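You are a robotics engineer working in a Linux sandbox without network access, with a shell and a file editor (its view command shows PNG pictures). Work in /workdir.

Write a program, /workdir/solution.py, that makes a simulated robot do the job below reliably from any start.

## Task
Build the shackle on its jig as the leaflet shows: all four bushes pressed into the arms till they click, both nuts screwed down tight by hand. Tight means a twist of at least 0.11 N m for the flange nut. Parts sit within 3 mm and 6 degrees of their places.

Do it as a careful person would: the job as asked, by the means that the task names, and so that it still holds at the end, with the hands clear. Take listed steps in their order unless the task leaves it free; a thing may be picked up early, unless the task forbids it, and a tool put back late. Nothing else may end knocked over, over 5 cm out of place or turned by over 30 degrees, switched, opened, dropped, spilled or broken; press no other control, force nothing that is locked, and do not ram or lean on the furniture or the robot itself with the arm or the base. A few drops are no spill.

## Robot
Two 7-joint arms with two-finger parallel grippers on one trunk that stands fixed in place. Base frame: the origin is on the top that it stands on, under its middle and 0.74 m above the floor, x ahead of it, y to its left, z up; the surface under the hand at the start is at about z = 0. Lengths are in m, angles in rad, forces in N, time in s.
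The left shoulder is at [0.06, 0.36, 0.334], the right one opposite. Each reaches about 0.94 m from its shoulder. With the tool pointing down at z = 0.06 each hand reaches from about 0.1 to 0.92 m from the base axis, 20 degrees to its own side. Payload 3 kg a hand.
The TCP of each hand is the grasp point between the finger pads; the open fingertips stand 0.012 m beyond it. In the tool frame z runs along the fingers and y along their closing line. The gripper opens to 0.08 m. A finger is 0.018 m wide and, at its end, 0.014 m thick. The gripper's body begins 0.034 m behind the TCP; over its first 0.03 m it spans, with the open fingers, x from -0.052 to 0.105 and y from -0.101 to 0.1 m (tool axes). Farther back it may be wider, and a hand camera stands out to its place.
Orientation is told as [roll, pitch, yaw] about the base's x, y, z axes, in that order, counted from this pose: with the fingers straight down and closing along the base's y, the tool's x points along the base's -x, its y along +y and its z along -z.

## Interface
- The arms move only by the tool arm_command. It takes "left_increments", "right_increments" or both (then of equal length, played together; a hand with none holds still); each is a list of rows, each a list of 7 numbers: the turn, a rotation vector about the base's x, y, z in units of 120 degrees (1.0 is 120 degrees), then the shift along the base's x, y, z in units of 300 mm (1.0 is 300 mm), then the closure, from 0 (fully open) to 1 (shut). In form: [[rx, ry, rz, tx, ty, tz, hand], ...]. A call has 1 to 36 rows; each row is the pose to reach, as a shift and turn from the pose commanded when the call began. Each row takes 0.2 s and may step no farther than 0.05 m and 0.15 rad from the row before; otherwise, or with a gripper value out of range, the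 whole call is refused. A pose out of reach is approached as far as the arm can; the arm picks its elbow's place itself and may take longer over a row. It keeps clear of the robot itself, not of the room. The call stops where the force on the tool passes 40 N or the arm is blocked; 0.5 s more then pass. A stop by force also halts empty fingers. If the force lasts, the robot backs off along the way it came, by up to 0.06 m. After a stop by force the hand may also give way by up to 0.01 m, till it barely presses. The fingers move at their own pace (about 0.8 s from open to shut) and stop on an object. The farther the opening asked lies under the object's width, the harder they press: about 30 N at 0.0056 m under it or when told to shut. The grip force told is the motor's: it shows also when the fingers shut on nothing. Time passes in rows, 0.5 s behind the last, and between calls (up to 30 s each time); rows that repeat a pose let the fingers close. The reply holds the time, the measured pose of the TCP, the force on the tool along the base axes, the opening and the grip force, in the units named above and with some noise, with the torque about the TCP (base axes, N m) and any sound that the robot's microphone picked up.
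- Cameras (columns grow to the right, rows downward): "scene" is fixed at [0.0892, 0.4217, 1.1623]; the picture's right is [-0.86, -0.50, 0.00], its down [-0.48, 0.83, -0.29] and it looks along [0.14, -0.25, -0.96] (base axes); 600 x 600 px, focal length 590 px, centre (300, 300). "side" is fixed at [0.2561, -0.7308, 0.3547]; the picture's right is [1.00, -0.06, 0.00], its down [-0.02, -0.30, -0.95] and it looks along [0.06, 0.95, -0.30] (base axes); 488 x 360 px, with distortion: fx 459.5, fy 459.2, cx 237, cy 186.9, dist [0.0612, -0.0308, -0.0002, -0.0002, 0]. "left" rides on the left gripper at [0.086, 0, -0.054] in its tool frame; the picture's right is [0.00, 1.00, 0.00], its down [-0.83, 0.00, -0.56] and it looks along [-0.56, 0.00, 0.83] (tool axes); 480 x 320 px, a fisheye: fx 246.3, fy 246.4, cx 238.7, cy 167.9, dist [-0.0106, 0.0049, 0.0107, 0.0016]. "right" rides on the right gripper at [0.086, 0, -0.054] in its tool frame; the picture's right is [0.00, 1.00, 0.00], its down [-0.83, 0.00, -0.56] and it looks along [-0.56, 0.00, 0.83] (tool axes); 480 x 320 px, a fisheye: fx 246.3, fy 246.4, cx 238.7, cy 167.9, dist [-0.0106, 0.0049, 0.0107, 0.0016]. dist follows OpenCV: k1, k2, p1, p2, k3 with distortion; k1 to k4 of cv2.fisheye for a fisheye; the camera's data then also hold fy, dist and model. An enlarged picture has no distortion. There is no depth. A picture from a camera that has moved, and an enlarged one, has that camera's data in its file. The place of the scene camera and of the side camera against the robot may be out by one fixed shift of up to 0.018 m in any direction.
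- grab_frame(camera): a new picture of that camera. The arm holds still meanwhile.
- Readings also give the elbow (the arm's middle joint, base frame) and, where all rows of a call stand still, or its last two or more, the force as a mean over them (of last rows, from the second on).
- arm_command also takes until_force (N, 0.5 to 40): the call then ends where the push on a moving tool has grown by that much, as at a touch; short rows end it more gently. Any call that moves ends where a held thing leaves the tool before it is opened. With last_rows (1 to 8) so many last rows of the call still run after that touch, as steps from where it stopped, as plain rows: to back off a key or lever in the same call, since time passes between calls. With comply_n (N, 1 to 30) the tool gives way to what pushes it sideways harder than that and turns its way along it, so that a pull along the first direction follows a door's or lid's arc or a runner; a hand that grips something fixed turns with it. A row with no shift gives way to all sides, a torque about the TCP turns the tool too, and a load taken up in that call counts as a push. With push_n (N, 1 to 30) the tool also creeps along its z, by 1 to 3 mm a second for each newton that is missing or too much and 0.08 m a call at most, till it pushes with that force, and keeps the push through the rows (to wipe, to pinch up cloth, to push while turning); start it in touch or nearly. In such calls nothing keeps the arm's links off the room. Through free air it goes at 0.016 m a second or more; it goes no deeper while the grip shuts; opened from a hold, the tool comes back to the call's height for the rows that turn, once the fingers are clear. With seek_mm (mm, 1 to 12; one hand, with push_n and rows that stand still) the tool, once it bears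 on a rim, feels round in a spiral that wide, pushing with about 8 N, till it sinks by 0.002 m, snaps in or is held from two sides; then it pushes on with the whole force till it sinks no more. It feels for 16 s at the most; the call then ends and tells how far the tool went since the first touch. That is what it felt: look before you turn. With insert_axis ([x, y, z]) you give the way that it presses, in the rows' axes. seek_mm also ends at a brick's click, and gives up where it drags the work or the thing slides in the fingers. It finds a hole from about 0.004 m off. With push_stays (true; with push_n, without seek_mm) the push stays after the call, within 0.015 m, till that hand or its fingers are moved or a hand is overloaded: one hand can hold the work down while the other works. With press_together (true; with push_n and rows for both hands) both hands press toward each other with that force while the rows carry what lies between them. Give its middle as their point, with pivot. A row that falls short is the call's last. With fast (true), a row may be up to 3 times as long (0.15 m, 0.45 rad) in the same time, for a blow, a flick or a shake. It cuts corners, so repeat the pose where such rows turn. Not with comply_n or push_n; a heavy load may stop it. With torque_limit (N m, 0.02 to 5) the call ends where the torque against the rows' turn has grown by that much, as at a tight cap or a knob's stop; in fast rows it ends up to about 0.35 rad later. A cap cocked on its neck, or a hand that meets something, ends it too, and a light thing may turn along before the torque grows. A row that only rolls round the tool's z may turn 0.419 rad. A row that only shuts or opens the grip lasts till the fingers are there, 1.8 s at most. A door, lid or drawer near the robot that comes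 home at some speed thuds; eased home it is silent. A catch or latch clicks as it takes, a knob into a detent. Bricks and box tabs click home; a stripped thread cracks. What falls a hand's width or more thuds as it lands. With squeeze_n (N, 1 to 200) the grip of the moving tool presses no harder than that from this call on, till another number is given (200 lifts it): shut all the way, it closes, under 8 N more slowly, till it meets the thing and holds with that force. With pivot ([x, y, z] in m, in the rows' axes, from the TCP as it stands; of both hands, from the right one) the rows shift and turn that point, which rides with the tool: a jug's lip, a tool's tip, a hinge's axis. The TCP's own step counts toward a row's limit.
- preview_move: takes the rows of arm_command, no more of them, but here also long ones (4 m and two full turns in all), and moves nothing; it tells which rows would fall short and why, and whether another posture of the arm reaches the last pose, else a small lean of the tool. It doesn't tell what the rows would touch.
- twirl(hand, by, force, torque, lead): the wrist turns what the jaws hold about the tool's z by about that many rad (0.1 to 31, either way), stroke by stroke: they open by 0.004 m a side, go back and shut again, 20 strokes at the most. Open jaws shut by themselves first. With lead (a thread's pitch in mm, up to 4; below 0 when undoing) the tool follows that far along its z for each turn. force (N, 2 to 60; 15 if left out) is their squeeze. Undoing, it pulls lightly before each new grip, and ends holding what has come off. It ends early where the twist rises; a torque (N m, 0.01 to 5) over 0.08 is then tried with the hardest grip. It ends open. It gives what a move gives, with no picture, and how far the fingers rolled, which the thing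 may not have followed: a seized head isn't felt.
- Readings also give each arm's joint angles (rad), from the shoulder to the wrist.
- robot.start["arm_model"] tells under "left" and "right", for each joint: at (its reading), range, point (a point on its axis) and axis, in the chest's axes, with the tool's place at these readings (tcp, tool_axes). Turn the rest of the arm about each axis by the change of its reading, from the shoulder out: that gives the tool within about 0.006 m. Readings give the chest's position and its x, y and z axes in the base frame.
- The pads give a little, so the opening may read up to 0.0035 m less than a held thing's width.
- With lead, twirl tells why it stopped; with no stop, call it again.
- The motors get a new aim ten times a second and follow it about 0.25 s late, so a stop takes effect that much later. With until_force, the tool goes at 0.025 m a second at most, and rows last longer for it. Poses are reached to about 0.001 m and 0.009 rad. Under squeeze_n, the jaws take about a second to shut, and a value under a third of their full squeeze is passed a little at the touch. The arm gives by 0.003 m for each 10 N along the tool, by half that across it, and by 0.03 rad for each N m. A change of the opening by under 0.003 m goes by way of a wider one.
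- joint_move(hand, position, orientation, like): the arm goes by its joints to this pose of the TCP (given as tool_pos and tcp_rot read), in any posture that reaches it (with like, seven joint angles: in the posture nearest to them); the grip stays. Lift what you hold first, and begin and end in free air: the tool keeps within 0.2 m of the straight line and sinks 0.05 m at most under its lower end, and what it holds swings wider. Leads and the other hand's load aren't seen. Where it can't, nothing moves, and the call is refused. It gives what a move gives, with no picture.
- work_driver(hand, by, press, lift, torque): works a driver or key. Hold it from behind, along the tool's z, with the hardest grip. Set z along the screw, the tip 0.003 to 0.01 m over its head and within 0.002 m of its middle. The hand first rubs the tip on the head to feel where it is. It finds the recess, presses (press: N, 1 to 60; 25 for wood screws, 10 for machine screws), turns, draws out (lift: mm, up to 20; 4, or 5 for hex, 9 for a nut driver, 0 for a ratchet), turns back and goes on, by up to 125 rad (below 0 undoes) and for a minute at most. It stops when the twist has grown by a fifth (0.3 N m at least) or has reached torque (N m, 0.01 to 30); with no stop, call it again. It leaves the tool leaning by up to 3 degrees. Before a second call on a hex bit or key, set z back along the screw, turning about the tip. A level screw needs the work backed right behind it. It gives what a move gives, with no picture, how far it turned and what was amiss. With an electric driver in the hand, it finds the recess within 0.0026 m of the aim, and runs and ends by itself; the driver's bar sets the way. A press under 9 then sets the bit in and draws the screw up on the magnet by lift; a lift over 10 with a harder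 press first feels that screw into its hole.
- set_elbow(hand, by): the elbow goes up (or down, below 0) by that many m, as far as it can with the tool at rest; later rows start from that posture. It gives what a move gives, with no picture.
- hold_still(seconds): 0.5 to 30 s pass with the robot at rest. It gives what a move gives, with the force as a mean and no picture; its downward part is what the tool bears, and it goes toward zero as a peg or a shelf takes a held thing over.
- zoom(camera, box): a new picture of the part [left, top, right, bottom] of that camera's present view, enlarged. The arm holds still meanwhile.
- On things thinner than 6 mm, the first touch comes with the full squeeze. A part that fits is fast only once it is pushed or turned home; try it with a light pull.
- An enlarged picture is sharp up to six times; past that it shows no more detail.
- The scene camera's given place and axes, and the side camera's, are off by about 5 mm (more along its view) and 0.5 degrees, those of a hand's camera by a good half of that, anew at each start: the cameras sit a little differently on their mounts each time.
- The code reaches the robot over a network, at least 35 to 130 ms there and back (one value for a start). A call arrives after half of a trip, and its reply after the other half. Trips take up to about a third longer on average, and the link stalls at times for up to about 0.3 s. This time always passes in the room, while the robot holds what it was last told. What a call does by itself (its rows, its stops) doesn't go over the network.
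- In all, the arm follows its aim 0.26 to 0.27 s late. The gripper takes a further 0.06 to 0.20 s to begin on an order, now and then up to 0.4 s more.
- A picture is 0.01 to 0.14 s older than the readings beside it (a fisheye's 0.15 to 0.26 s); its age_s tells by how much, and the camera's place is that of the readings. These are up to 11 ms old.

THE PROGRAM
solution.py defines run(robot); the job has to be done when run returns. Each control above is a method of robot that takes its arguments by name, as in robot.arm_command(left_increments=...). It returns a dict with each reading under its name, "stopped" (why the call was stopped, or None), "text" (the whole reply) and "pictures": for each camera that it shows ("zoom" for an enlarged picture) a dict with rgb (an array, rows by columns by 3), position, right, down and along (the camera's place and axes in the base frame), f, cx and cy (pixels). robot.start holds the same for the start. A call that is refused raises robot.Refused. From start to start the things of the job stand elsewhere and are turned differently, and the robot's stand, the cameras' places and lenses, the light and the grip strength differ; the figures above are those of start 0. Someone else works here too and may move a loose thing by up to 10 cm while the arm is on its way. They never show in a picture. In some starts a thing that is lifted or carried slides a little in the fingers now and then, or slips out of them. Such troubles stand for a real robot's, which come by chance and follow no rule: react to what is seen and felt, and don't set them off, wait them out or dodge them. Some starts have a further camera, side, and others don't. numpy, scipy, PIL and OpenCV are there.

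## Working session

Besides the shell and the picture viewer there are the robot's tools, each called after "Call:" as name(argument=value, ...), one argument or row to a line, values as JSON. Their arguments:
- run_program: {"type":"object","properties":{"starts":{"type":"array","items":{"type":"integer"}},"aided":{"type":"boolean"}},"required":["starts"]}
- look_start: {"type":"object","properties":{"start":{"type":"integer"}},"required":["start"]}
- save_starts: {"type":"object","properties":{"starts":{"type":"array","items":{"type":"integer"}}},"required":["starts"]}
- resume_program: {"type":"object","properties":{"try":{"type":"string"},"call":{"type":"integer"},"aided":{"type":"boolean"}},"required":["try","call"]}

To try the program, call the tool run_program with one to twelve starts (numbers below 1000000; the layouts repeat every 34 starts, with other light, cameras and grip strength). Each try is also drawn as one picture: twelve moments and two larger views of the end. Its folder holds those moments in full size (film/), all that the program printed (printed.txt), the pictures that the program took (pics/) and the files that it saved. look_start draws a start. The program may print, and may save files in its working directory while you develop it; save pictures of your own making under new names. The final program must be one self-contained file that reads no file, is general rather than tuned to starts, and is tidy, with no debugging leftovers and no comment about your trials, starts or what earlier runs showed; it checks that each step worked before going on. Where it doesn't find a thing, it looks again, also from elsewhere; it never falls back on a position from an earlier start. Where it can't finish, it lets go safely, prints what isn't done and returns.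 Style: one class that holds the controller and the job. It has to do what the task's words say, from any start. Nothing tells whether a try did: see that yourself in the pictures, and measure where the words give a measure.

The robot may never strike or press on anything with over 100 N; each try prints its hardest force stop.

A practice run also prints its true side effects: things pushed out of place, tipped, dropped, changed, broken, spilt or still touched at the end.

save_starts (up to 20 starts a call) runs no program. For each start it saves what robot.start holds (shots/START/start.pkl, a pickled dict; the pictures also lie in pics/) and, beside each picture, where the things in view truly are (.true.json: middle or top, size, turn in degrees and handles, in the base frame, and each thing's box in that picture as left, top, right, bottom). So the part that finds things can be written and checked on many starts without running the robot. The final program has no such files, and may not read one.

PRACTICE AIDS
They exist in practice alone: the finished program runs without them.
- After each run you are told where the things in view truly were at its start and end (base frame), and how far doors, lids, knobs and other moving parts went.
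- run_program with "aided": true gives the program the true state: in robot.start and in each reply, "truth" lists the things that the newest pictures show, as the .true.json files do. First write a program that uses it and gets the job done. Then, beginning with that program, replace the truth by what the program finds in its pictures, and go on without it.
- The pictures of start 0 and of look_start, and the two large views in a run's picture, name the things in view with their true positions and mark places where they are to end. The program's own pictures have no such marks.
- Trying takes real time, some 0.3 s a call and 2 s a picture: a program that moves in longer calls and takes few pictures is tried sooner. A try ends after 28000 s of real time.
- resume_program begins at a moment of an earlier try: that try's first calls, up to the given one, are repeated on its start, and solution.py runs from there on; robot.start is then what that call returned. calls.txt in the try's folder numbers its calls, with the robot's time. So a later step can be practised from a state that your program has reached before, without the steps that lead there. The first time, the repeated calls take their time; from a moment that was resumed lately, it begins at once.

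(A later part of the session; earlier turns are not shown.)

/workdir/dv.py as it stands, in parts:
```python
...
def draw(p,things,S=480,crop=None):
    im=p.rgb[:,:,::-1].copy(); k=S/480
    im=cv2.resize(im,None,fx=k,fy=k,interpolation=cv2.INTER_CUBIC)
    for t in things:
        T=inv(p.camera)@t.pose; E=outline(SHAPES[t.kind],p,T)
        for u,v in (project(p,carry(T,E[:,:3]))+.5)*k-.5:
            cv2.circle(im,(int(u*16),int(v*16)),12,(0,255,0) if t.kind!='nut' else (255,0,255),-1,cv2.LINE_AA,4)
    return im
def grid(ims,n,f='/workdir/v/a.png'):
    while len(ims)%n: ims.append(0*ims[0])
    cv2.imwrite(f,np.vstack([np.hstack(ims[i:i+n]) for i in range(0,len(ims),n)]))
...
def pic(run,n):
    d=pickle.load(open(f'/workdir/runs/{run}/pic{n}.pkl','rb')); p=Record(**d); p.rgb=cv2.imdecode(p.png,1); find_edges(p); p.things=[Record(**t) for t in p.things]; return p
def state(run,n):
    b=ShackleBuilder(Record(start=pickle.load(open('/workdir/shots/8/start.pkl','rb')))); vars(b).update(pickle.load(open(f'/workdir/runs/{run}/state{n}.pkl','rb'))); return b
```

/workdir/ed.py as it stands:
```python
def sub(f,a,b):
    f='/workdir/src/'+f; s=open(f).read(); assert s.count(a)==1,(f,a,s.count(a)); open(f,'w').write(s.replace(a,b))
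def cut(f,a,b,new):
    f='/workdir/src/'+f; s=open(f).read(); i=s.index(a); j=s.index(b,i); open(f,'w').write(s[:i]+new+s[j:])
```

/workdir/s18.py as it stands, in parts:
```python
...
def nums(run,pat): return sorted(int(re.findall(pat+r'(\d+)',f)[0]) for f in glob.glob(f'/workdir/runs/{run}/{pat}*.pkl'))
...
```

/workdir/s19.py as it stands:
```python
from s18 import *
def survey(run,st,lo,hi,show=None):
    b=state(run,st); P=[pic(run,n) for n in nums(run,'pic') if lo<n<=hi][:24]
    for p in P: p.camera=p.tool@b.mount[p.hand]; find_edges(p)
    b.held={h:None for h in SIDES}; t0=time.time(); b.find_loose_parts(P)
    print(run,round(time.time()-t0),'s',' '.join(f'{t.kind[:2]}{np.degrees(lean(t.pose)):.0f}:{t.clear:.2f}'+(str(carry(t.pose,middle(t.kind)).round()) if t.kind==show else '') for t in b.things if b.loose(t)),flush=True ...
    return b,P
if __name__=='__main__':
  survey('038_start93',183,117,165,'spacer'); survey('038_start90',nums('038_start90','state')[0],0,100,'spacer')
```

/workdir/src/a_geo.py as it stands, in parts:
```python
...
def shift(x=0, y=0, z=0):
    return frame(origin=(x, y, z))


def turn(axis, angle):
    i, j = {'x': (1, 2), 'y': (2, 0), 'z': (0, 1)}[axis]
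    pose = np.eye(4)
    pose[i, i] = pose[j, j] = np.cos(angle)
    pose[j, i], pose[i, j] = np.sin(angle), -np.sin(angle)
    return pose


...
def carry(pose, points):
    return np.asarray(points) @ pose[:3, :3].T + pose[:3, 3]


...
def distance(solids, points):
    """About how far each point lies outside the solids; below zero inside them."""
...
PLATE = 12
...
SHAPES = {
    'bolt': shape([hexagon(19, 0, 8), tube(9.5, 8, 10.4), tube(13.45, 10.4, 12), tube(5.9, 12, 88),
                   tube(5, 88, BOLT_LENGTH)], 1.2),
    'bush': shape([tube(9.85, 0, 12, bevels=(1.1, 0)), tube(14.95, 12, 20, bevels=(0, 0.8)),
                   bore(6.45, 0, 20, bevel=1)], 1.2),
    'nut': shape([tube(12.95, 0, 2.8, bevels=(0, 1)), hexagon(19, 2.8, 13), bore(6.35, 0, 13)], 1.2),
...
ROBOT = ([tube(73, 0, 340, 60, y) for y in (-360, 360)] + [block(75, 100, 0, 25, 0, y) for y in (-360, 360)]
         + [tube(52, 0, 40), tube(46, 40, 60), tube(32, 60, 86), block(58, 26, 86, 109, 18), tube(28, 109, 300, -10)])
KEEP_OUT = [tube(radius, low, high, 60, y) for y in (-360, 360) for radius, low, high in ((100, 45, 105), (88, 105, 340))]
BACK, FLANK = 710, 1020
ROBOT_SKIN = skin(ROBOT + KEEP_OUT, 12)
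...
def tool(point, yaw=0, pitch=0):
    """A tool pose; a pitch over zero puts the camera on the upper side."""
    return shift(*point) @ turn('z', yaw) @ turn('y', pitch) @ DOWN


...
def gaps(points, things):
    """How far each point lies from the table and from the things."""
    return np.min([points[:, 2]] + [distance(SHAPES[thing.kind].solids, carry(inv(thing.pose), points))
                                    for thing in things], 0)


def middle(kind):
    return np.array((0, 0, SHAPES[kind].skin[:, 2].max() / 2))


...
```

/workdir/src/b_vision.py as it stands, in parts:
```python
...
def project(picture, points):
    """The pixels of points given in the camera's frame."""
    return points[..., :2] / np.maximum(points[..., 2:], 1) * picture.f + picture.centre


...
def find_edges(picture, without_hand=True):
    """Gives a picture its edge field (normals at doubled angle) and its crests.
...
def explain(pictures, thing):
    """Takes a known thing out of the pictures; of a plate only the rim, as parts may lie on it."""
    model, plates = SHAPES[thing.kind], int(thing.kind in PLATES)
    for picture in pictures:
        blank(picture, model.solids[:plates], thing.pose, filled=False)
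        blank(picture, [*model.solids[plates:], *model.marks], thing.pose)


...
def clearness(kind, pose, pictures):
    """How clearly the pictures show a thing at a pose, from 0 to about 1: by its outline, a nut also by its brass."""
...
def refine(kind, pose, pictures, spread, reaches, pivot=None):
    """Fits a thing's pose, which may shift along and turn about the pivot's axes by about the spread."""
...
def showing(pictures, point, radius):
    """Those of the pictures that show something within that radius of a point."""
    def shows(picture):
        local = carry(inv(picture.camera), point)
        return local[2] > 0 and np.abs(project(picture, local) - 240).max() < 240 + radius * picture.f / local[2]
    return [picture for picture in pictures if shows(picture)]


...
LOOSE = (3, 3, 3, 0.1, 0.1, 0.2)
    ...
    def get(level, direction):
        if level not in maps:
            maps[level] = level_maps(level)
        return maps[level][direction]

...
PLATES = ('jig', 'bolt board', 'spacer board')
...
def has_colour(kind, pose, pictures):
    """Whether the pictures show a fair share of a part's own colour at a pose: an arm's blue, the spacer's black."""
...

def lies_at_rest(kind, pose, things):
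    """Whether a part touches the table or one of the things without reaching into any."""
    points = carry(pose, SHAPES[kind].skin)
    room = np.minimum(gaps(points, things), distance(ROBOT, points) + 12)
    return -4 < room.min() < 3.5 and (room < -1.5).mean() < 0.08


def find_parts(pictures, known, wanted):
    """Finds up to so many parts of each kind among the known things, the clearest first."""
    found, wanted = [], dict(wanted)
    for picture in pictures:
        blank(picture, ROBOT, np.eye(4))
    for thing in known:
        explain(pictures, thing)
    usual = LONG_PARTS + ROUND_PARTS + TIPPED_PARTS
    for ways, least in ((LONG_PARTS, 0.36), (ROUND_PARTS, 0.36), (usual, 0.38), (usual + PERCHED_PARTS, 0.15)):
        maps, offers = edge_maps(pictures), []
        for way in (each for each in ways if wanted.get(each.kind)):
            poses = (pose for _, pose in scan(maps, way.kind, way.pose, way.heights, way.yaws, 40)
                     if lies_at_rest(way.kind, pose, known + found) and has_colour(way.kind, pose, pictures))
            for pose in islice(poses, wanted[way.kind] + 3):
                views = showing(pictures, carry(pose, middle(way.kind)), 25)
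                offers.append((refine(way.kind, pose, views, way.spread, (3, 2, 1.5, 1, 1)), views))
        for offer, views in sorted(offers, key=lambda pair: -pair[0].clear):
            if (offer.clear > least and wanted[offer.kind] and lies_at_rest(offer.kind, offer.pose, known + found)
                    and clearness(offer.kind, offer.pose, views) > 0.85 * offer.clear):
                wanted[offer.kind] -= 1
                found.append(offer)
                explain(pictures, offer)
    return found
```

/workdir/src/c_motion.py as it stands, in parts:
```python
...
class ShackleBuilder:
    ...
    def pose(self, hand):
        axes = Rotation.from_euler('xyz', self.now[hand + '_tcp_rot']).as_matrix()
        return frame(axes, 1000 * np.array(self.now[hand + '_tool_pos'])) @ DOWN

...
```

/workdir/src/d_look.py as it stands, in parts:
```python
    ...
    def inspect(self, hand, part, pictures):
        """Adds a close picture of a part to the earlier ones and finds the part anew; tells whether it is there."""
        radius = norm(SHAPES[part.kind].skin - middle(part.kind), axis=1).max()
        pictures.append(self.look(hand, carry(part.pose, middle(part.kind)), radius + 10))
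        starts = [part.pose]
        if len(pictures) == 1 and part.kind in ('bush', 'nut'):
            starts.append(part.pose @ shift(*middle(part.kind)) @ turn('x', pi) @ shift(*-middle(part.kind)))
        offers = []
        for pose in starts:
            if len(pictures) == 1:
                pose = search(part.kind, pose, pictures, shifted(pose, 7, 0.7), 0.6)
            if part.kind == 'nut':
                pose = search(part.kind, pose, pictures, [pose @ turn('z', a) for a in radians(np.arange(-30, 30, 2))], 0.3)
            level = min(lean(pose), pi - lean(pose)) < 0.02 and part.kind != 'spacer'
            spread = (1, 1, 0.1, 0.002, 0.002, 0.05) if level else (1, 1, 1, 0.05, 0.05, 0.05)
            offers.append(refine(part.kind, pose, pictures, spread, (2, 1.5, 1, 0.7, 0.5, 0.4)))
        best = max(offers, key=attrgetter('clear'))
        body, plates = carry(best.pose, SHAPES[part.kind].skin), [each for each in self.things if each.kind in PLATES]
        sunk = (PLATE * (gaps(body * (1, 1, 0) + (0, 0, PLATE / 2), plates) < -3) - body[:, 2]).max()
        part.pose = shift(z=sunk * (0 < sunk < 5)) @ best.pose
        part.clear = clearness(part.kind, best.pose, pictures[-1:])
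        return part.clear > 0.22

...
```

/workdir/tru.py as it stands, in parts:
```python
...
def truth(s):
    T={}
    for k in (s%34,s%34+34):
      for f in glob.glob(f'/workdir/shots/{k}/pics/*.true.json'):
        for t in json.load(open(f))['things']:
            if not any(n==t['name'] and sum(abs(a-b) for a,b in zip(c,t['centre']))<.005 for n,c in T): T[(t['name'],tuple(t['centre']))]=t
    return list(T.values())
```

```bash
cd /workdir && sed -n 271,530p src/e_job.py; cat src/z_dev.py src/z_run.py; cat s18.py dv.py
```

```text
        if not self.holder():
            hand = next(filter(None, (self.grab(part, seat) for part in parts)), None)
            if not hand:
                return None
            self.glide(hand, [shift(z=14) @ self.aim[hand]], pace=7)
        part = self.held[hand]
        if not (self.seating(hand, part, part, seat) or self.staging(hand, part, part)):
            meeting = self.meeting(hand, part, part, seat)
            if meeting:
                self.hand_over(hand, meeting)
        return self.holder()

    def in_the_way(self, part):
        """Whether a part lies where the shackle and the fingers need room."""
        x, y, z = carry(inv(self.jig) @ part.pose, SHAPES[part.kind].skin).T
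        return ((np.hypot(np.maximum(0, np.abs(x) - HALF_SPAN), y) < 34) & (z > 17)).any()

    def prods(self, point, obstacles, shorts, count):
        """So many of the best stances with a fingertip at a point, or that far short of it."""
        offers = [offer for short, (opening, roll, pitches) in product(shorts, PRODS)
                  for offer in touches(shift(*point), opening, pitches, 24 * len(shorts), roll, short)]
        return list(islice(merge(*(self.stances(hand, offers, obstacles, 60, True) for hand in SIDES), key=COST), count))

    def plan_slide(self, part, seat):
        """A stance with a fingertip on a part or behind it, and a clear way for both, best to where it can be gripped."""
        things, points = obstacles = self.obstacles(part)
        body, tall = carry(part.pose, SHAPES[part.kind].skin), cKDTree(points[points[:, 2] > 40, :2])
        top, centre = body[body[:, 2] > body[:, 2].max() - 1.5].mean(0), carry(part.pose, middle(part.kind))
        rolls, steps = part.kind not in LINKS and abs(part.pose[2, 2]) < 0.6, np.linspace(0, 1, 9)
        from_above, plans = self.prods(top, obstacles, (0, 7), 30), []
        for heading in (spin[:3, 0] for spin in spins(24)):
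            run_up = 20 - ((body - centre) @ heading).min()
            from_behind = self.prods(centre - run_up * heading, self.obstacles(), (0,), 4)
            for length, pushed in product((25, 45, 70, 100), (False, True)):
                way, stroke = length * heading, (length + 5 * pushed) * heading
                room = [gaps(body + (0, 0, 4) + step * way, things).min() for step in steps]
                stance = min(room) > min(room[0], 3) - 0.7 and next((
                    stance for stance in (from_behind if pushed else from_above)
                    if all(hand_room(shift(*step * stroke) @ stance.pose, stance.opening, *obstacles) > -1.5 for step in steps)
                    and self.postures(stance.hand, [shift(*stroke) @ stance.pose])[1][0] < 3), None)
                if stance:
                    beside = gaps((body + way) * (1, 1, 0) + (0, 0, 20), things).min()
                    cost = length / 3 + 100 * (pushed != rolls) - 3 * beside - min(150, tall.query((top + way)[:2])[0])
                    plans.append(Record(stance=stance, pushed=pushed, way=shift(*way), stroke=shift(*stroke), cost=cost))
        plans, start, known = sorted(plans, key=COST)[:10], part.pose, {}
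        for plan in plans:
            part.pose = plan.way @ start
            pick, part.pose = self.plan_pick(part, seat, known), start
            plan.cost += 30 * (pick.cost if pick else 20)
        return min(plans, key=COST, default=None)

    def slide(self, part, seat):
        """Draws or pushes a part that no hand can grip out into the open with a fingertip."""
        for _ in range(5):
            plan = self.plan_slide(part, seat)
            if not plan:
                break
            hand, over = plan.stance.hand, shift(z=10) @ plan.stance.pose
            self.opening[hand] = plan.stance.opening
            if self.arrive(hand, over @ shift(z=-50), plan.stance):
                self.confirm(hand, part, [])
                self.glide(hand, [over], pace=15)
                if plan.pushed and self.feel(hand, plan.stance.pose, 3, 3):
                    self.feel(hand, plan.stroke @ plan.stance.pose, 8, 2)
                elif not plan.pushed and not self.feel(hand, shift(z=-19) @ over, 2):
                    self.glide(hand, [plan.stroke @ self.aim[hand]], pace=1.5, push_n=3.5)
                over = shift(z=10) @ self.pose(hand)
                self.glide(hand, [over, over @ shift(z=-50)], pace=12)
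                self.find_loose_parts(self.photograph_table())
                return
        self.unsure, self.barred = True, []
        raise RuntimeError(f'no hand can get at the {part.kind}')

    def fetch(self, kind, seat):
        """Clears the jig and gets a part of a kind into a hand that can seat it; gives that hand's stance."""
        for _ in range(8):
            loose = [thing for thing in self.things if self.loose(thing)]
            parts = sorted((part for part in loose if part.kind == kind), key=lambda part: (
                not among(part, self.held.values()), part.clear < 0.22, not self.in_the_way(part),
                round(3 * lean(part.pose))))
            if not parts:
                self.unsure = True
                raise RuntimeError(f'no loose {kind} is to be seen')
            parts = parts[:1] if self.in_the_way(parts[0]) else parts
            strays = [part for part in loose if self.in_the_way(part) and part is not parts[0]]
            hand = self.bring(strays) if strays else self.bring(parts, seat)
            if not hand:
                self.slide((strays or parts)[0], None if strays else seat)
                continue
            stance = not strays and self.seating(hand, self.held[hand], self.held[hand], seat)
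            if stance:
                return stance
            self.put_down(hand)
        raise RuntimeError(f'the {kind} cannot be brought to the jig')

    def add(self, kind, seat):
        """Puts a part in its place; a nut is screwed down too."""
        stance = self.fetch(kind, seat)
        hand, part = stance.hand, self.held[stance.hand]
        checkpoint(self)
        try:
            stance = self.hover(stance)
            self.put_on(stance)
        except RuntimeError:
            if self.held[hand] or norm((self.pose(hand) @ inv(part.grasp) - seat)[:2, 3]) > 5:
                raise
            if kind != 'bush':
                self.retake(stance, part)
                raise
            self.unsure = False
        self.heard = ''
        if kind == 'nut':
            checkpoint(self)
            self.tighten(hand, seat)
        aside = (self.pose(hand) @ inv(part.grasp) - stance.seat)[:2, 3]
        part.pose = shift(*aside * (kind == 'arm')) @ stance.seat
        self.let_go(hand)
        if kind == 'bolt' and not self.stands(hand, part):
            self.unsure = True
            raise RuntimeError('the bolt has not stayed in its socket')
        self.built.append(part)

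    def stands(self, hand, bolt):
        """Whether a look from where the hand is, or one from higher up, shows a bolt upright in its socket."""
        for up in (0, 60):
            self.glide(hand, [shift(z=up) @ self.aim[hand]])
            seen = Record(kind='bolt', pose=bolt.pose)
            if self.inspect(hand, seen, []) and norm((seen.pose - bolt.pose)[:3, 3]) < 4:
                return True
        return False

    def centre_arm(self):
        """Shifts the newest arm so that its eyes are round about the bolts."""
        arm = [part for part in self.built if part.kind == 'arm'][-1]
        seat = self.jig @ shift(z=min(arm.pose[2, 3], (arm.pose @ shift(z=14))[2, 3]))
        hand = self.grab(arm, seat)
        if hand:
            seat = min((seat @ side for side in symmetries('arm')), key=lambda pose: apart(pose, arm.pose))
            for way in (1.5, -1.5, 0):
                self.feel(hand, shift(z=0.5) @ seat @ shift(way) @ arm.grasp, 8)
            self.let_go(hand)
            arm.pose = seat

    def press(self, seat):
        """Presses the newest bush home with two fingertips astride its bolt."""
        offers = touches(seat @ shift(z=20), 15, (0, 48), 12)
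        stance = self.best_stance(SIDES, offers, self.obstacles(self.built[-1]), 50)
        if not stance:
            self.barred = []
            raise RuntimeError('no hand can get at the bush to press it')
        hand, self.opening[stance.hand] = stance.hand, 15
        self.travel(hand, shift(z=90) @ stance.pose, stance)
        self.feel(hand, shift(z=16) @ stance.pose, 5, 5)
        self.feel(hand, shift(z=-6) @ stance.pose, 8)
        height = (self.pose(hand) - stance.pose)[2, 3]
        say('press touch', (self.pose(hand) - stance.pose)[:3, 3], self.force(hand))
        for force in (25, 36) if -4.5 < height < 6 else ():
            if 'snap' not in self.heard:
                self.feel(hand, shift(z=-16) @ stance.pose, force)
                say('pressed', (self.pose(hand) - stance.pose)[:3, 3], self.force(hand), 'snap' in self.heard)
        self.glide(hand, [shift(z=90) @ stance.pose])
        if 'snap' in self.heard:
            return
        if height <= -4.5:
            self.built.pop()
            self.unsure = True
            raise RuntimeError('the bush is not on its bolt')
        self.centre_arm()
        raise RuntimeError('the bush has not clicked home')

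    def twirl(self, hand, angle):
        """Screws the held nut on or back; gives why that stopped, if it did, and how far the fingers have rolled."""
        self.call('twirl', hand=hand, by=angle, force=15, torque=TIGHT, lead=PITCH * np.sign(angle).item())
        self.reckon_anew(hand)
        return self.now['stopped'] or '', np.copysign(self.now['fingers rolled'], angle)

    def tighten(self, hand, seat):
        """Screws the held nut down till it bears on its bush and is tight; one that binds higher up is turned back."""
        start, turned = self.height(hand, seat), 0
        for _ in range(8):
            height = min(self.height(hand, seat), max(0, start - turned * PITCH / (2 * pi)) + 1)
            self.held[hand].grasp = shift(z=NUT_GRIP) @ DOWN
            self.set_opening(hand, max(self.width(hand), 19 + SLACK))
            self.feel(hand, frame(self.aim[hand][:3, :3], carry(seat, (0, 0, height + NUT_GRIP))), 4)
            reason, rolled = self.twirl(hand, 25)
            turned += rolled
            say('twirl', (self.pose(hand) @ inv(self.held[hand].grasp) - seat)[:3, 3], turned, reason)
            if 'nothing' in reason:
                break
            if 'torque asked for' in reason:
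                if turned > THREAD or self.height(hand, seat) < 3:
                    return
                turned += self.twirl(hand, -6)[1]
        self.let_go(hand)
        self.unsure = True
        raise RuntimeError('the nut has not come tight')

    def build_in(self, number):
        """Does one of the leaflet's steps, or what is left of it."""
        kind, x, z = STEPS[number]
        seat = self.jig @ shift(x, 0, z)
        if len(self.built) == number:
            self.add(kind, seat)
        if kind == 'bush':
            self.press(seat)

    def survey(self):
        for hand in SIDES:
            x, _, z = self.pose(hand)[:3, 3]
            self.glide(hand, [shift(min(0, 560 - x), 0, max(0, 380 - z)) @ self.pose(hand)])
        pictures = self.photograph_table()
        self.find_fixtures(pictures)
        self.calibrate(pictures, self.photograph_jig())
        self.find_loose_parts(pictures)

    def insist(self, step, *arguments):
        """Repeats a step till it works, with a new look at the table where things may have moved."""
        self.barred = []
        for left in reversed(range(10)):
            try:
                if self.unsure:
                    if self.holder():
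                        self.put_down(self.holder())
                    self.find_loose_parts(self.photograph_table())
                return step(*arguments)
            except RuntimeError as trouble:
                if not left:
                    raise
                print(f'Trying again: {trouble}.')
                say(f'#{COUNT[0]} TROUBLE', trouble)

    def withdraw(self):
        """Sets down what is still held and takes both hands away."""
        for hand in sorted(SIDES, key=lambda hand: not self.held[hand]):
            for step in [self.put_down] * bool(self.held[hand]) + [self.park]:
                try:
                    step(hand)
                except RuntimeError as trouble:
                    print(f'While withdrawing: {trouble}.')

    def build(self):
        try:
            if not self.things:
                self.insist(self.survey)
            for number in range(len(self.built), len(STEPS)):
                checkpoint(self)
                self.insist(self.build_in, number)
            print('The shackle is built.')
        except RuntimeError as trouble:
            print(f'Given up, as {trouble}. Not built in:', ', '.join(step[0] for step in STEPS[len(self.built):]))
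        self.withdraw()


def run(robot):
    ShackleBuilder(robot).build()


import pickle, time, os, re, traceback
np.set_printoptions(precision=2, suppress=True, linewidth=200)
CAP = 2600
LOG = open('log.txt', 'w'); COUNT = [0]; SHOTS = []
def say(*a):
    print(*a, file=LOG, flush=True)
def ptxt(T):
    return f'{T[:3,3]} lean{np.degrees(lean(T)):.1f} yaw{np.degrees(np.arctan2(T[1,0],T[0,0])):.1f}'
def dtxt(T):
    a, b = difference(np.eye(4), T); return f'{a} {np.degrees(b).round(1)}'
class Spy:
    def __init__(s, r): s.r = r; s.start = r.start; s.Refused = r.Refused; s.text = open('texts.txt', 'w')
    def __getattr__(s, name):
        def f(**k):
            out = getattr(s.r, name)(**k); COUNT[0] += 1
            if name == 'arm_command' and out['time'] > CAP: raise KeyError('time cap')
            if name == 'preview_move':
                print(COUNT[0], name, out['text'][:300].replace('\n', ' ') if 'would fall' in out['text'] else 'ok', file=s.text, flush=True)
            elif name != 'zoom':
                h = 'left' if 'left_increments' in k or k.get('hand') == 'left' else 'right'
                extra = ' ; '.join(l for l in out['text'].split('\n') if not re.match(r'(left_|right_|time|chest|head pan|stops so far|\w+ joints allow)', l))
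                opts = {a: (len(b) if 'incr' in a else b) for a, b in k.items()}
                print(COUNT[0], name, opts, out['time'], h, 1000 * np.array(out[h + '_tool_pos']), out[h + '_ft_force'], out[h + '_gripper_width'], extra, file=s.text, flush=True)
            if 'truth' in out: s.truth = out['truth']
            return out
        return f
B = ShackleBuilder
def wrap(name, after):
    old = getattr(B, name)
    def new(self, *a, **k):
        before = [x.pose.copy() for x in a if hasattr(x, 'pose')], {h: p.grasp.copy() for h, p in self.held.items() if p}
        t = time.process_time()
        out = None
        try:
            out = old(self, *a, **k)
        finally:
            try: say(f'#{COUNT[0]} t{self.now["time"]:.0f} c{time.process_time()-t:.1f} {name}', after(self, out, before, *a))
            except Exception as e: say(f'#{COUNT[0]}', name, 'failed')
        return out
    setattr(B, name, new)
def keep(self, out, before, *a):
    d = {k: v for k, v in vars(out).items() if k in ('f', 'centre', 'hand', 'tool', 'width', 'camera')}
    d['png'] = cv2.imencode('.png', out.rgb)[1]; d['truth'] = getattr(self.robot, 'truth', None) if 'truth' in vars(self.robot) else None
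    d['things'] = [dict(kind=t.kind, pose=self.pose(h) @ inv(t.grasp) if h else t.pose) for t in self.things for h in [next((h for h, p in self.held.items() if p is t), None)]]
    pickle.dump(d, open(f'pic{COUNT[0]}.pkl', 'wb'))
_look = B.look
def look(self, *a):
    out = _look(self, *a); keep(self, out, None); return out
B.look = look
wrap('inspect', lambda s, o, b, h, part, pics: f'{part.kind} {ptxt(part.pose)} d{carry(part.pose,middle(part.kind))-carry(b[0][0],middle(part.kind))} clear{part.clear:.2f}')
wrap('check_grip', lambda s, o, b, h, *a: f'{dtxt(inv(s.held[h].grasp) @ b[1][h])} clear{s.held[h].clear:.2f}')
wrap('plan_pick', lambda s, o, b, part, *a: f'{o.hand} w{o.grip.width} tilt{np.degrees(lean(o.pose@DOWN)):.0f} rel{np.degrees(lean(o.grip.grasp@DOWN)):.0f} cost{o.cost:.2f}')
wrap('take', lambda s, o, b, h, part, *a: f'{part.kind} {o} {s.width(h):.1f}')
wrap('retake', lambda s, o, b, *a: f'{s.unsure}')
wrap('plan_slide', lambda s, o, b, *a: f'{o.stance.hand} {ptxt(o.stance.pose@DOWN)} open{o.stance.opening} pushed{o.pushed} way {o.way[:2,3]}')
wrap('slide', lambda s, o, b, *a: '')
wrap('put_on', lambda s, o, b, st: '')
wrap('put_down', lambda s, o, b, h: f'{s.pose(h)[:2,3]}')
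wrap('centre_arm', lambda s, o, b: '')
wrap('hand_over', lambda s, o, b, *a: '')
wrap('press', lambda s, o, b, *a: re.findall(r'heard: \w+', s.heard))
wrap('calibrate', lambda s, o, b, *a: f'{ptxt(s.jig)} ' + ' '.join(dtxt(inv(MOUNT) @ m) for m in s.mount.values()))
wrap('find_loose_parts', lambda s, o, b, *a: ' '.join(f'{t.kind[:2]}{np.degrees(lean(t.pose)):.0f}:{t.clear:.2f}' for t in s.things))
def checkpoint(b):
    pickle.dump({k: v for k, v in vars(b).items() if k not in ('robot', 'lookouts')}, open(f'state{COUNT[0]}.pkl', 'wb')); say(f'checkpoint {COUNT[0]}')
def builder(robot):
    spy = Spy(robot)
    if os.path.exists('/workdir/resume.pkl'):
        b = B.__new__(B); vars(b).update(pickle.load(open('/workdir/resume.pkl', 'rb'))); b.robot = spy
        for k,v in vars(B(Record(start=pickle.load(open('/workdir/shots/8/start.pkl','rb'))))).items(): vars(b).setdefault(k,v)
        if 'aim' not in pickle.load(open('/workdir/resume.pkl', 'rb')): b.aim={h:b.pose(h) for h in SIDES}; b.landings={h:1 for h in SIDES}
        COUNT[0] = int(open('/workdir/resume.txt').read())
        return b, True
    return B(spy), False
def run(robot):
    b, resumed = builder(robot)
    try: b.build()
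    except Exception: say(traceback.format_exc()); print('CRASH')
    import resource
    print(b.now['time'], round(time.process_time()), resource.getrusage(resource.RUSAGE_SELF).ru_maxrss // 1024, 'MB')
from dv import *
import re
def nums(run,pat): return sorted(int(re.findall(pat+r'(\d+)',f)[0]) for f in glob.glob(f'/workdir/runs/{run}/{pat}*.pkl'))
def rawpic(run,n):
    p=Record(**pickle.load(open(f'/workdir/runs/{run}/pic{n}.pkl','rb'))); p.rgb=cv2.imdecode(p.png,1); return p
if __name__=='__main__':
  for run in sorted(os.listdir('runs')):
    if run[:3] not in('035','037','038') or not nums(run,'state'): continue
    b=state(run,nums(run,'state')[0]); P=[rawpic(run,n) for n in nums(run,'pic')[:24]]; out=[]
    for p in P: p.camera=p.tool@b.mount[p.hand]; p.free=np.full((480,480),2,'u1'); p.field=np.zeros((480,480,2),'f4'); blank(p,fingers(p.width)+HAND_BODY[:1],p.tool,0)
    for t in b.things:
        if t.kind in LINKS+('jig',):
            pts=carry(t.pose,np.array([(x,0,middle(t.kind)[2]) for x in range(-35,36,10)])); C=[]
            for p in P:
                px=project(p,carry(inv(p.camera),pts)); ok=sample(p.free,px)>0; C+=list(np.c_[sample(p.rgb,px),np.full(len(px),np.median(p.rgb))][ok])
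            C=np.array(C,float); out.append(f'{t.kind[:2]} {np.median(C[:,:3],0).astype(int)} v{np.percentile(C[:,:3].max(1)/C[:,3],[20,80])} b/r{np.percentile(C[:,2]/(C[:,0]+1),[20,80])}' if t.kind!='jig' else f'ji v{np.percentile(C[:,:3].max(1)/C[:,3],[20,80])}')
    print(run[4:],' '.join(o for o in out if not o.startswith('ar')),[o for o in out if o.startswith('ar')][0])
import sys,pickle,time,glob,os
exec(''.join(open(f).read() for f in sorted(glob.glob('/workdir/src/[a-e]_*.py'))))
from tru import truth
np.set_printoptions(precision=2,suppress=True,linewidth=170)
def load(f):
    L=[Record(**p) for p in pickle.load(open(f,'rb'))]
    for p in L: find_edges(p)
    return L
def draw(p,things,S=480,crop=None):
    im=p.rgb[:,:,::-1].copy(); k=S/480
    im=cv2.resize(im,None,fx=k,fy=k,interpolation=cv2.INTER_CUBIC)
    for t in things:
        T=inv(p.camera)@t.pose; E=outline(SHAPES[t.kind],p,T)
        for u,v in (project(p,carry(T,E[:,:3]))+.5)*k-.5:
            cv2.circle(im,(int(u*16),int(v*16)),12,(0,255,0) if t.kind!='nut' else (255,0,255),-1,cv2.LINE_AA,4)
    return im
def grid(ims,n,f='/workdir/v/a.png'):
    while len(ims)%n: ims.append(0*ims[0])
    cv2.imwrite(f,np.vstack([np.hstack(ims[i:i+n]) for i in range(0,len(ims),n)]))
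def yaw(T): return np.degrees(np.arctan2(T[1,0],T[0,0]))
def pic(run,n):
    d=pickle.load(open(f'/workdir/runs/{run}/pic{n}.pkl','rb')); p=Record(**d); p.rgb=cv2.imdecode(p.png,1); find_edges(p); p.things=[Record(**t) for t in p.things]; return p
def state(run,n):
    b=ShackleBuilder(Record(start=pickle.load(open('/workdir/shots/8/start.pkl','rb')))); vars(b).update(pickle.load(open(f'/workdir/runs/{run}/state{n}.pkl','rb'))); return b
```

```bash
cd /workdir && cat tru.py && cat > s20.py <<'E'
from s19 import *
run='038_start90'
b,P=survey(run,nums(run,'state')[0],0,100,'spacer')
for t in b.things: print(t.kind,carry(t.pose,middle(t.kind)).round() if t.kind!='leaflet' else t.pose[:3,3],round(yaw(t.pose)),round(t.clear,2))
ims=[]
for p in P: p.camera=p.tool@b.mount[p.hand]; find_edges(p)
for pt in ((313,-514,23),(544,509,50)):
  for p in showing(P,np.array(pt),-10)[:3]: ims.append(draw(p,b.things,400))
grid(ims,3)
E
python s20.py; grep -n "find_loose" runs/038_start90/log.txt
```

```text
import json,glob
def truth(s):
    T={}
    for k in (s%34,s%34+34):
      for f in glob.glob(f'/workdir/shots/{k}/pics/*.true.json'):
        for t in json.load(open(f))['things']:
            if not any(n==t['name'] and sum(abs(a-b) for a,b in zip(c,t['centre']))<.005 for n,c in T): T[(t['name'],tuple(t['centre']))]=t
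    return list(T.values())
038_start90 50 s ar0:0.60 ar0:0.59 nu0:0.67 nu0:0.61 bu0:0.60 bu0:0.59 bu0:0.59 bo0:0.56 bu0:0.54 bo0:0.43 sp90:0.44[544. 509.  50.]
jig [ 300. -200.   10.] 90 0.71
leaflet [ 531.32 -333.      0.  ] -85 0.31
spacer board [ 347. -449.   10.] 12 0.45
bolt board [345.  83.  10.] 6 0.52
arm [415.  90.  27.] 96 0.6
arm [ 417. -433.   27.] 102 0.59
nut [ 356. -382.   19.] 3 0.67
nut [100.   2.   7.] 12 0.61
bush [ 170. -483.   10.] 0 0.6
bush [175.  73.  10.] 0 0.59
bush [164. 134.  10.] 0 0.59
bolt [402. -89.  46.] 30 0.56
bush [ 167. -583.   10.] 0 0.54
bolt [ 479. -101.   46.] 44 0.43
spacer [544. 509.  50.] 0 0.44
2:#92 t121 c10.6 find_loose_parts ji0:0.71 le63:0.31 sp0:0.45 bo0:0.52 ar0:0.60 ar0:0.59 nu0:0.67 nu0:0.61 bu0:0.60 bu0:0.59 bu0:0.59 bo0:0.56 bu0:0.54 bo0:0.43 sp89:0.30
102:#320 t512 c6.5 find_loose_parts ji0:0.71 le63:0.31 sp0:0.45 bo0:0.52 ar0:0.39 bu0:0.49 bu0:0.50 bo0:0.49 bo0:0.47 sp2:0.62 ar0:0.53 nu0:0.67 nu0:0.62 bu0:0.59 bu0:0.54
```

View /workdir/v/a.png

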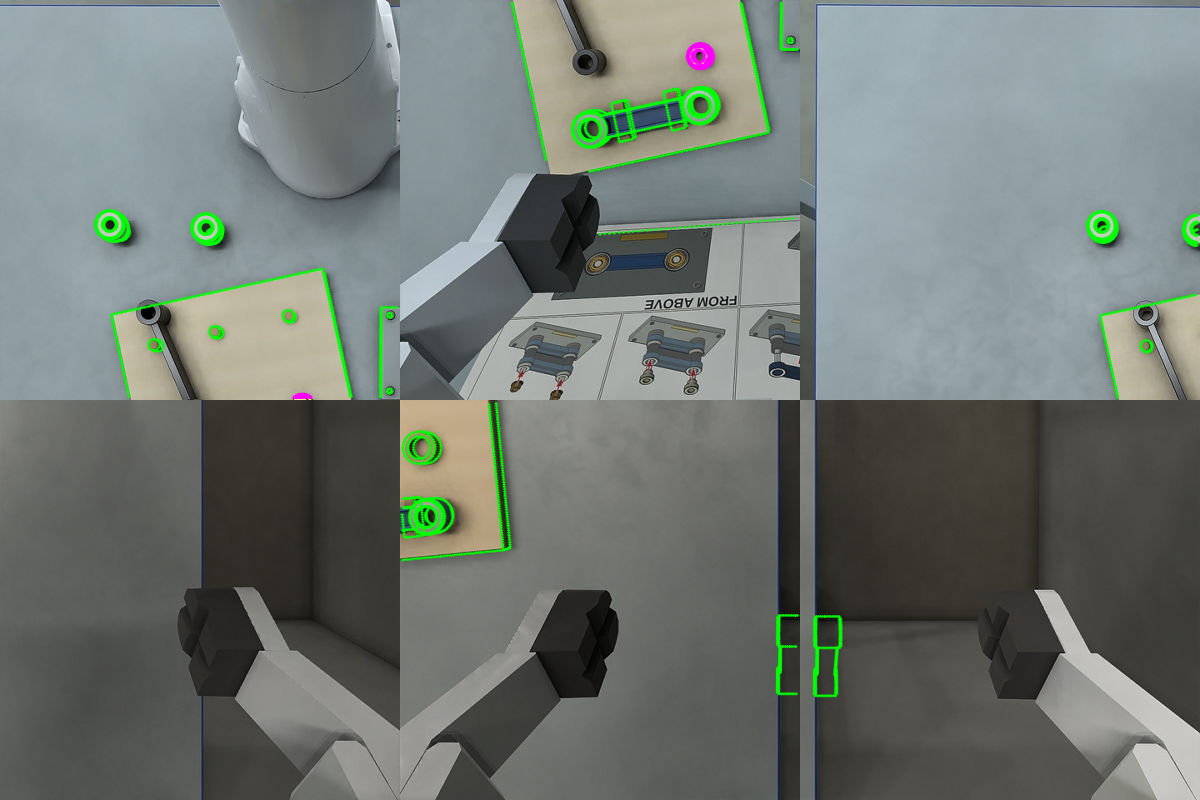

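```bash
cd /workdir && cat > s21.py <<'E'
from s18 import *
run='038_start90'
b=state(run,nums(run,'state')[0]); P=[pic(run,n) for n in nums(run,'pic')[:24]]
for p in P: p.camera=p.tool@b.mount[p.hand]; find_edges(p)
known=[t for t in b.things if t.kind!='spacer']
V=showing(P,np.array((313,-514,23)),25)
best=max((refine('spacer',shift(313+dx,-514+dy,12)@turn('z',radians(23)),V,LOOSE,(3,2,1.5,1,1)) for dx in(-6,0,6) for dy in (-6,0,6)),key=attrgetter('clear'))
print(best.clear,best.pose,lies_at_rest('spacer',best.pose,known),has_colour('spacer',best.pose,P))
pts=carry(best.pose,SHAPES['spacer'].skin); g=gaps(pts,known); print(g.min(),(g<-1.5).mean(),pts[g.argmin()])
for t in truth(90): 
    if 'spacer' in t['name']: print(t['name'],t['centre'],t.get('turn'))
ims=[]
for p in V[:4]:
    u,v=project(p,carry(inv(p.camera),carry(best.pose,(-30,0,11)))).astype(int)
    for th in ([],[best]+known):
        im=draw(p,th,480*4); im=np.pad(im,((400,400),(400,400),(0,0))); ims.append(im[v*4+400-200:v*4+400+200,u*4+400-200:u*4+400+200])
grid(ims,4)
E
python s21.py
```

```text
0.6483981984739813 [[   0.92   -0.39    0.02  312.15]
 [   0.39    0.92   -0.01 -514.85]
 [  -0.01    0.02    1.      8.64]
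 [   0.      0.      0.      1.  ]] False True
-4.1791985739580175 0.15306122448979592 [ 374.39 -498.53    7.82]
twin spacer [0.313, -0.514, 0.023] None
spacer kit board [0.348, -0.449, 0.01] None
```

View /workdir/v/a.png

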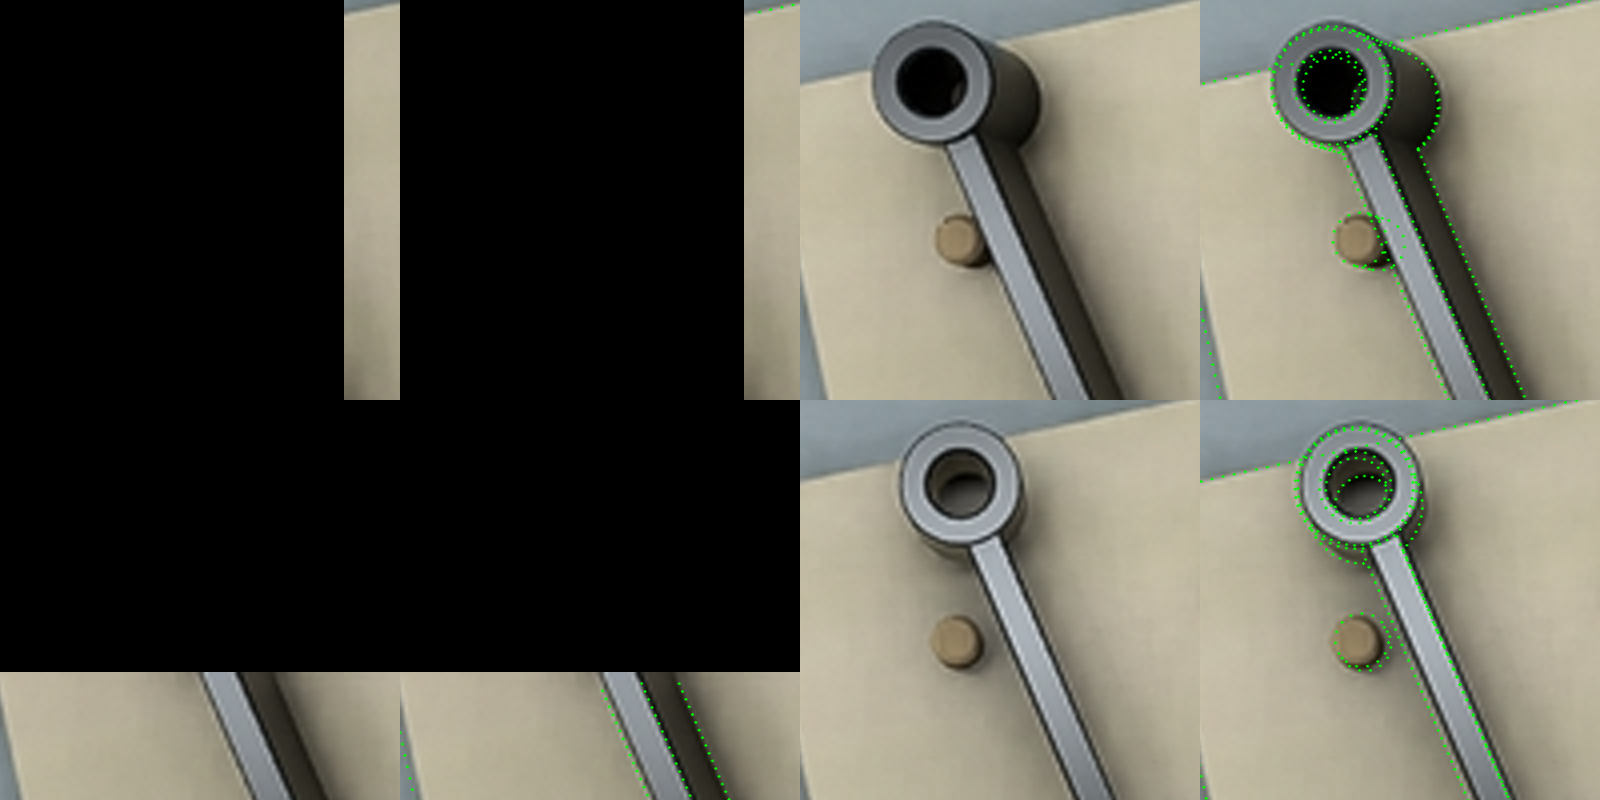

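```bash
cd /workdir && cat > e2.py <<'E'
from ed import *
sub('b_vision','''def lies_at_rest(kind, pose, things):
    """Whether a part touches the table or one of the things without reaching into any."""
    points = carry(pose, SHAPES[kind].skin)
    room = np.minimum(gaps(points, things), distance(ROBOT, points) + 12)
    return -4 < room.min() < 3.5 and (room < -1.5).mean() < 0.08
''','''def raised(kind, pose, things):
    """A fitted pose, lifted out of the table or a plate where it has sunk in a little."""
    body, plates = carry(pose, SHAPES[kind].skin), [thing for thing in things if thing.kind in PLATES]
    sunk = (PLATE * (gaps(body * (1, 1, 0) + (0, 0, PLATE / 2), plates) < -3) - body[:, 2]).max()
    return shift(z=sunk * (0 < sunk < 6)) @ pose


def lies_at_rest(kind, pose, things):
    """Whether a part touches the table or one of the things, the jig being the first, without reaching into any."""
    points = carry(pose, SHAPES[kind].skin)
    room = np.minimum(gaps(points, things), distance(ROBOT, points) + 12)
    on_table = np.abs(points[:, 1] - things[0].pose[1, 3]).max() < TABLE_HALF
    return on_table and -4 < room.min() < 3.5 and (room < -1.5).mean() < 0.08
''')
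sub('b_vision','''            if (offer.clear > least and wanted[offer.kind] and lies_at_rest(offer.kind, offer.pose, known + found)
                    and clearness(offer.kind, offer.pose, views) > 0.85 * offer.clear):
                wanted[offer.kind] -= 1
                found.append(offer)
                explain(pictures, offer)
''','''            pose = raised(offer.kind, offer.pose, known)
            if (offer.clear > least and wanted[offer.kind] and lies_at_rest(offer.kind, pose, known + found)
                    and clearness(offer.kind, offer.pose, views) > 0.85 * offer.clear):
                wanted[offer.kind] -= 1
                explain(pictures, offer)
                found.append(Record(kind=offer.kind, pose=pose, clear=offer.clear))
''')
sub('a_geo','BACK, FLANK = 710, 1020','BACK, FLANK, TABLE_HALF = 710, 1020, 680')
cut('d_look',"        body, plates = carry(best.pose","        part.clear = clearness(part.kind, best.pose","        part.pose = raised(part.kind, best.pose, self.things)\n")
E
cat ed.py; python e2.py; sed -n 96,104p src/d_look.py; python s19.py
```

```text
def sub(f,a,b):
    f='/workdir/src/'+f; s=open(f).read(); assert s.count(a)==1,(f,a,s.count(a)); open(f,'w').write(s.replace(a,b))
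def cut(f,a,b,new):
    f='/workdir/src/'+f; s=open(f).read(); i=s.index(a); j=s.index(b,i); open(f,'w').write(s[:i]+new+s[j:])
                pose = search(part.kind, pose, pictures, [pose @ turn('z', a) for a in radians(np.arange(-30, 30, 2))], 0.3)
            level = min(lean(pose), pi - lean(pose)) < 0.02 and part.kind != 'spacer'
            spread = (1, 1, 0.1, 0.002, 0.002, 0.05) if level else (1, 1, 1, 0.05, 0.05, 0.05)
            offers.append(refine(part.kind, pose, pictures, spread, (2, 1.5, 1, 0.7, 0.5, 0.4)))
        best = max(offers, key=attrgetter('clear'))
        body, plates = carry(best.pose, SHAPES[part.kind].skin), [each for each in self.things if each.kind in PLATES]
        sunk = (PLATE * (gaps(body * (1, 1, 0) + (0, 0, PLATE / 2), plates) < -3) - body[:, 2]).max()
        part.pose = shift(z=sunk * (0 < sunk < 5)) @ best.pose
        part.clear = clearness(part.kind, best.pose, pictures[-1:])
038_start93 51 s ar0:0.61 ar0:0.61 nu180:0.66 nu0:0.64 bu0:0.62 bu0:0.62 bu0:0.56 bu0:0.56 bo0:0.50 bo0:0.46 sp87:0.46[ 281. -158.   24.]
038_start90 49 s ar0:0.60 ar0:0.59 nu0:0.67 nu0:0.61 bu0:0.60 bu0:0.59 bu0:0.59 bo0:0.56 bu0:0.54 bo0:0.43 sp90:0.44[544. 509.  50.]Traceback (most recent call last):
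  File "/workdir/e2.py", line 2, in <module>
    sub('b_vision','''def lies_at_rest(kind, pose, things):
    ~~~^^^^^^^^^^^^^^^^^^^^^^^^^^^^^^^^^^^^^^^^^^^^^^^^^^^^
        """Whether a part touches the table or one of the things without reaching into any."""
        ^^^^^^^^^^^^^^^^^^^^^^^^^^^^^^^^^^^^^^^^^^^^^^^^^^^^^^^^^^^^^^^^^^^^^^^^^^^^^^^^^^^^^^
    ...<15 lines>...
        return on_table and -4 < room.min() < 3.5 and (room < -1.5).mean() < 0.08
        ^^^^^^^^^^^^^^^^^^^^^^^^^^^^^^^^^^^^^^^^^^^^^^^^^^^^^^^^^^^^^^^^^^^^^^^^^
    ''')
    ^^^^
  File "/workdir/ed.py", line 2, in sub
    f='/workdir/src/'+f; s=open(f).read(); assert s.count(a)==1,(f,a,s.count(a)); open(f,'w').write(s.replace(a,b))
                           ~~~~^^^
FileNotFoundError: [Errno 2] No such file or directory: '/workdir/src/b_vision'
```

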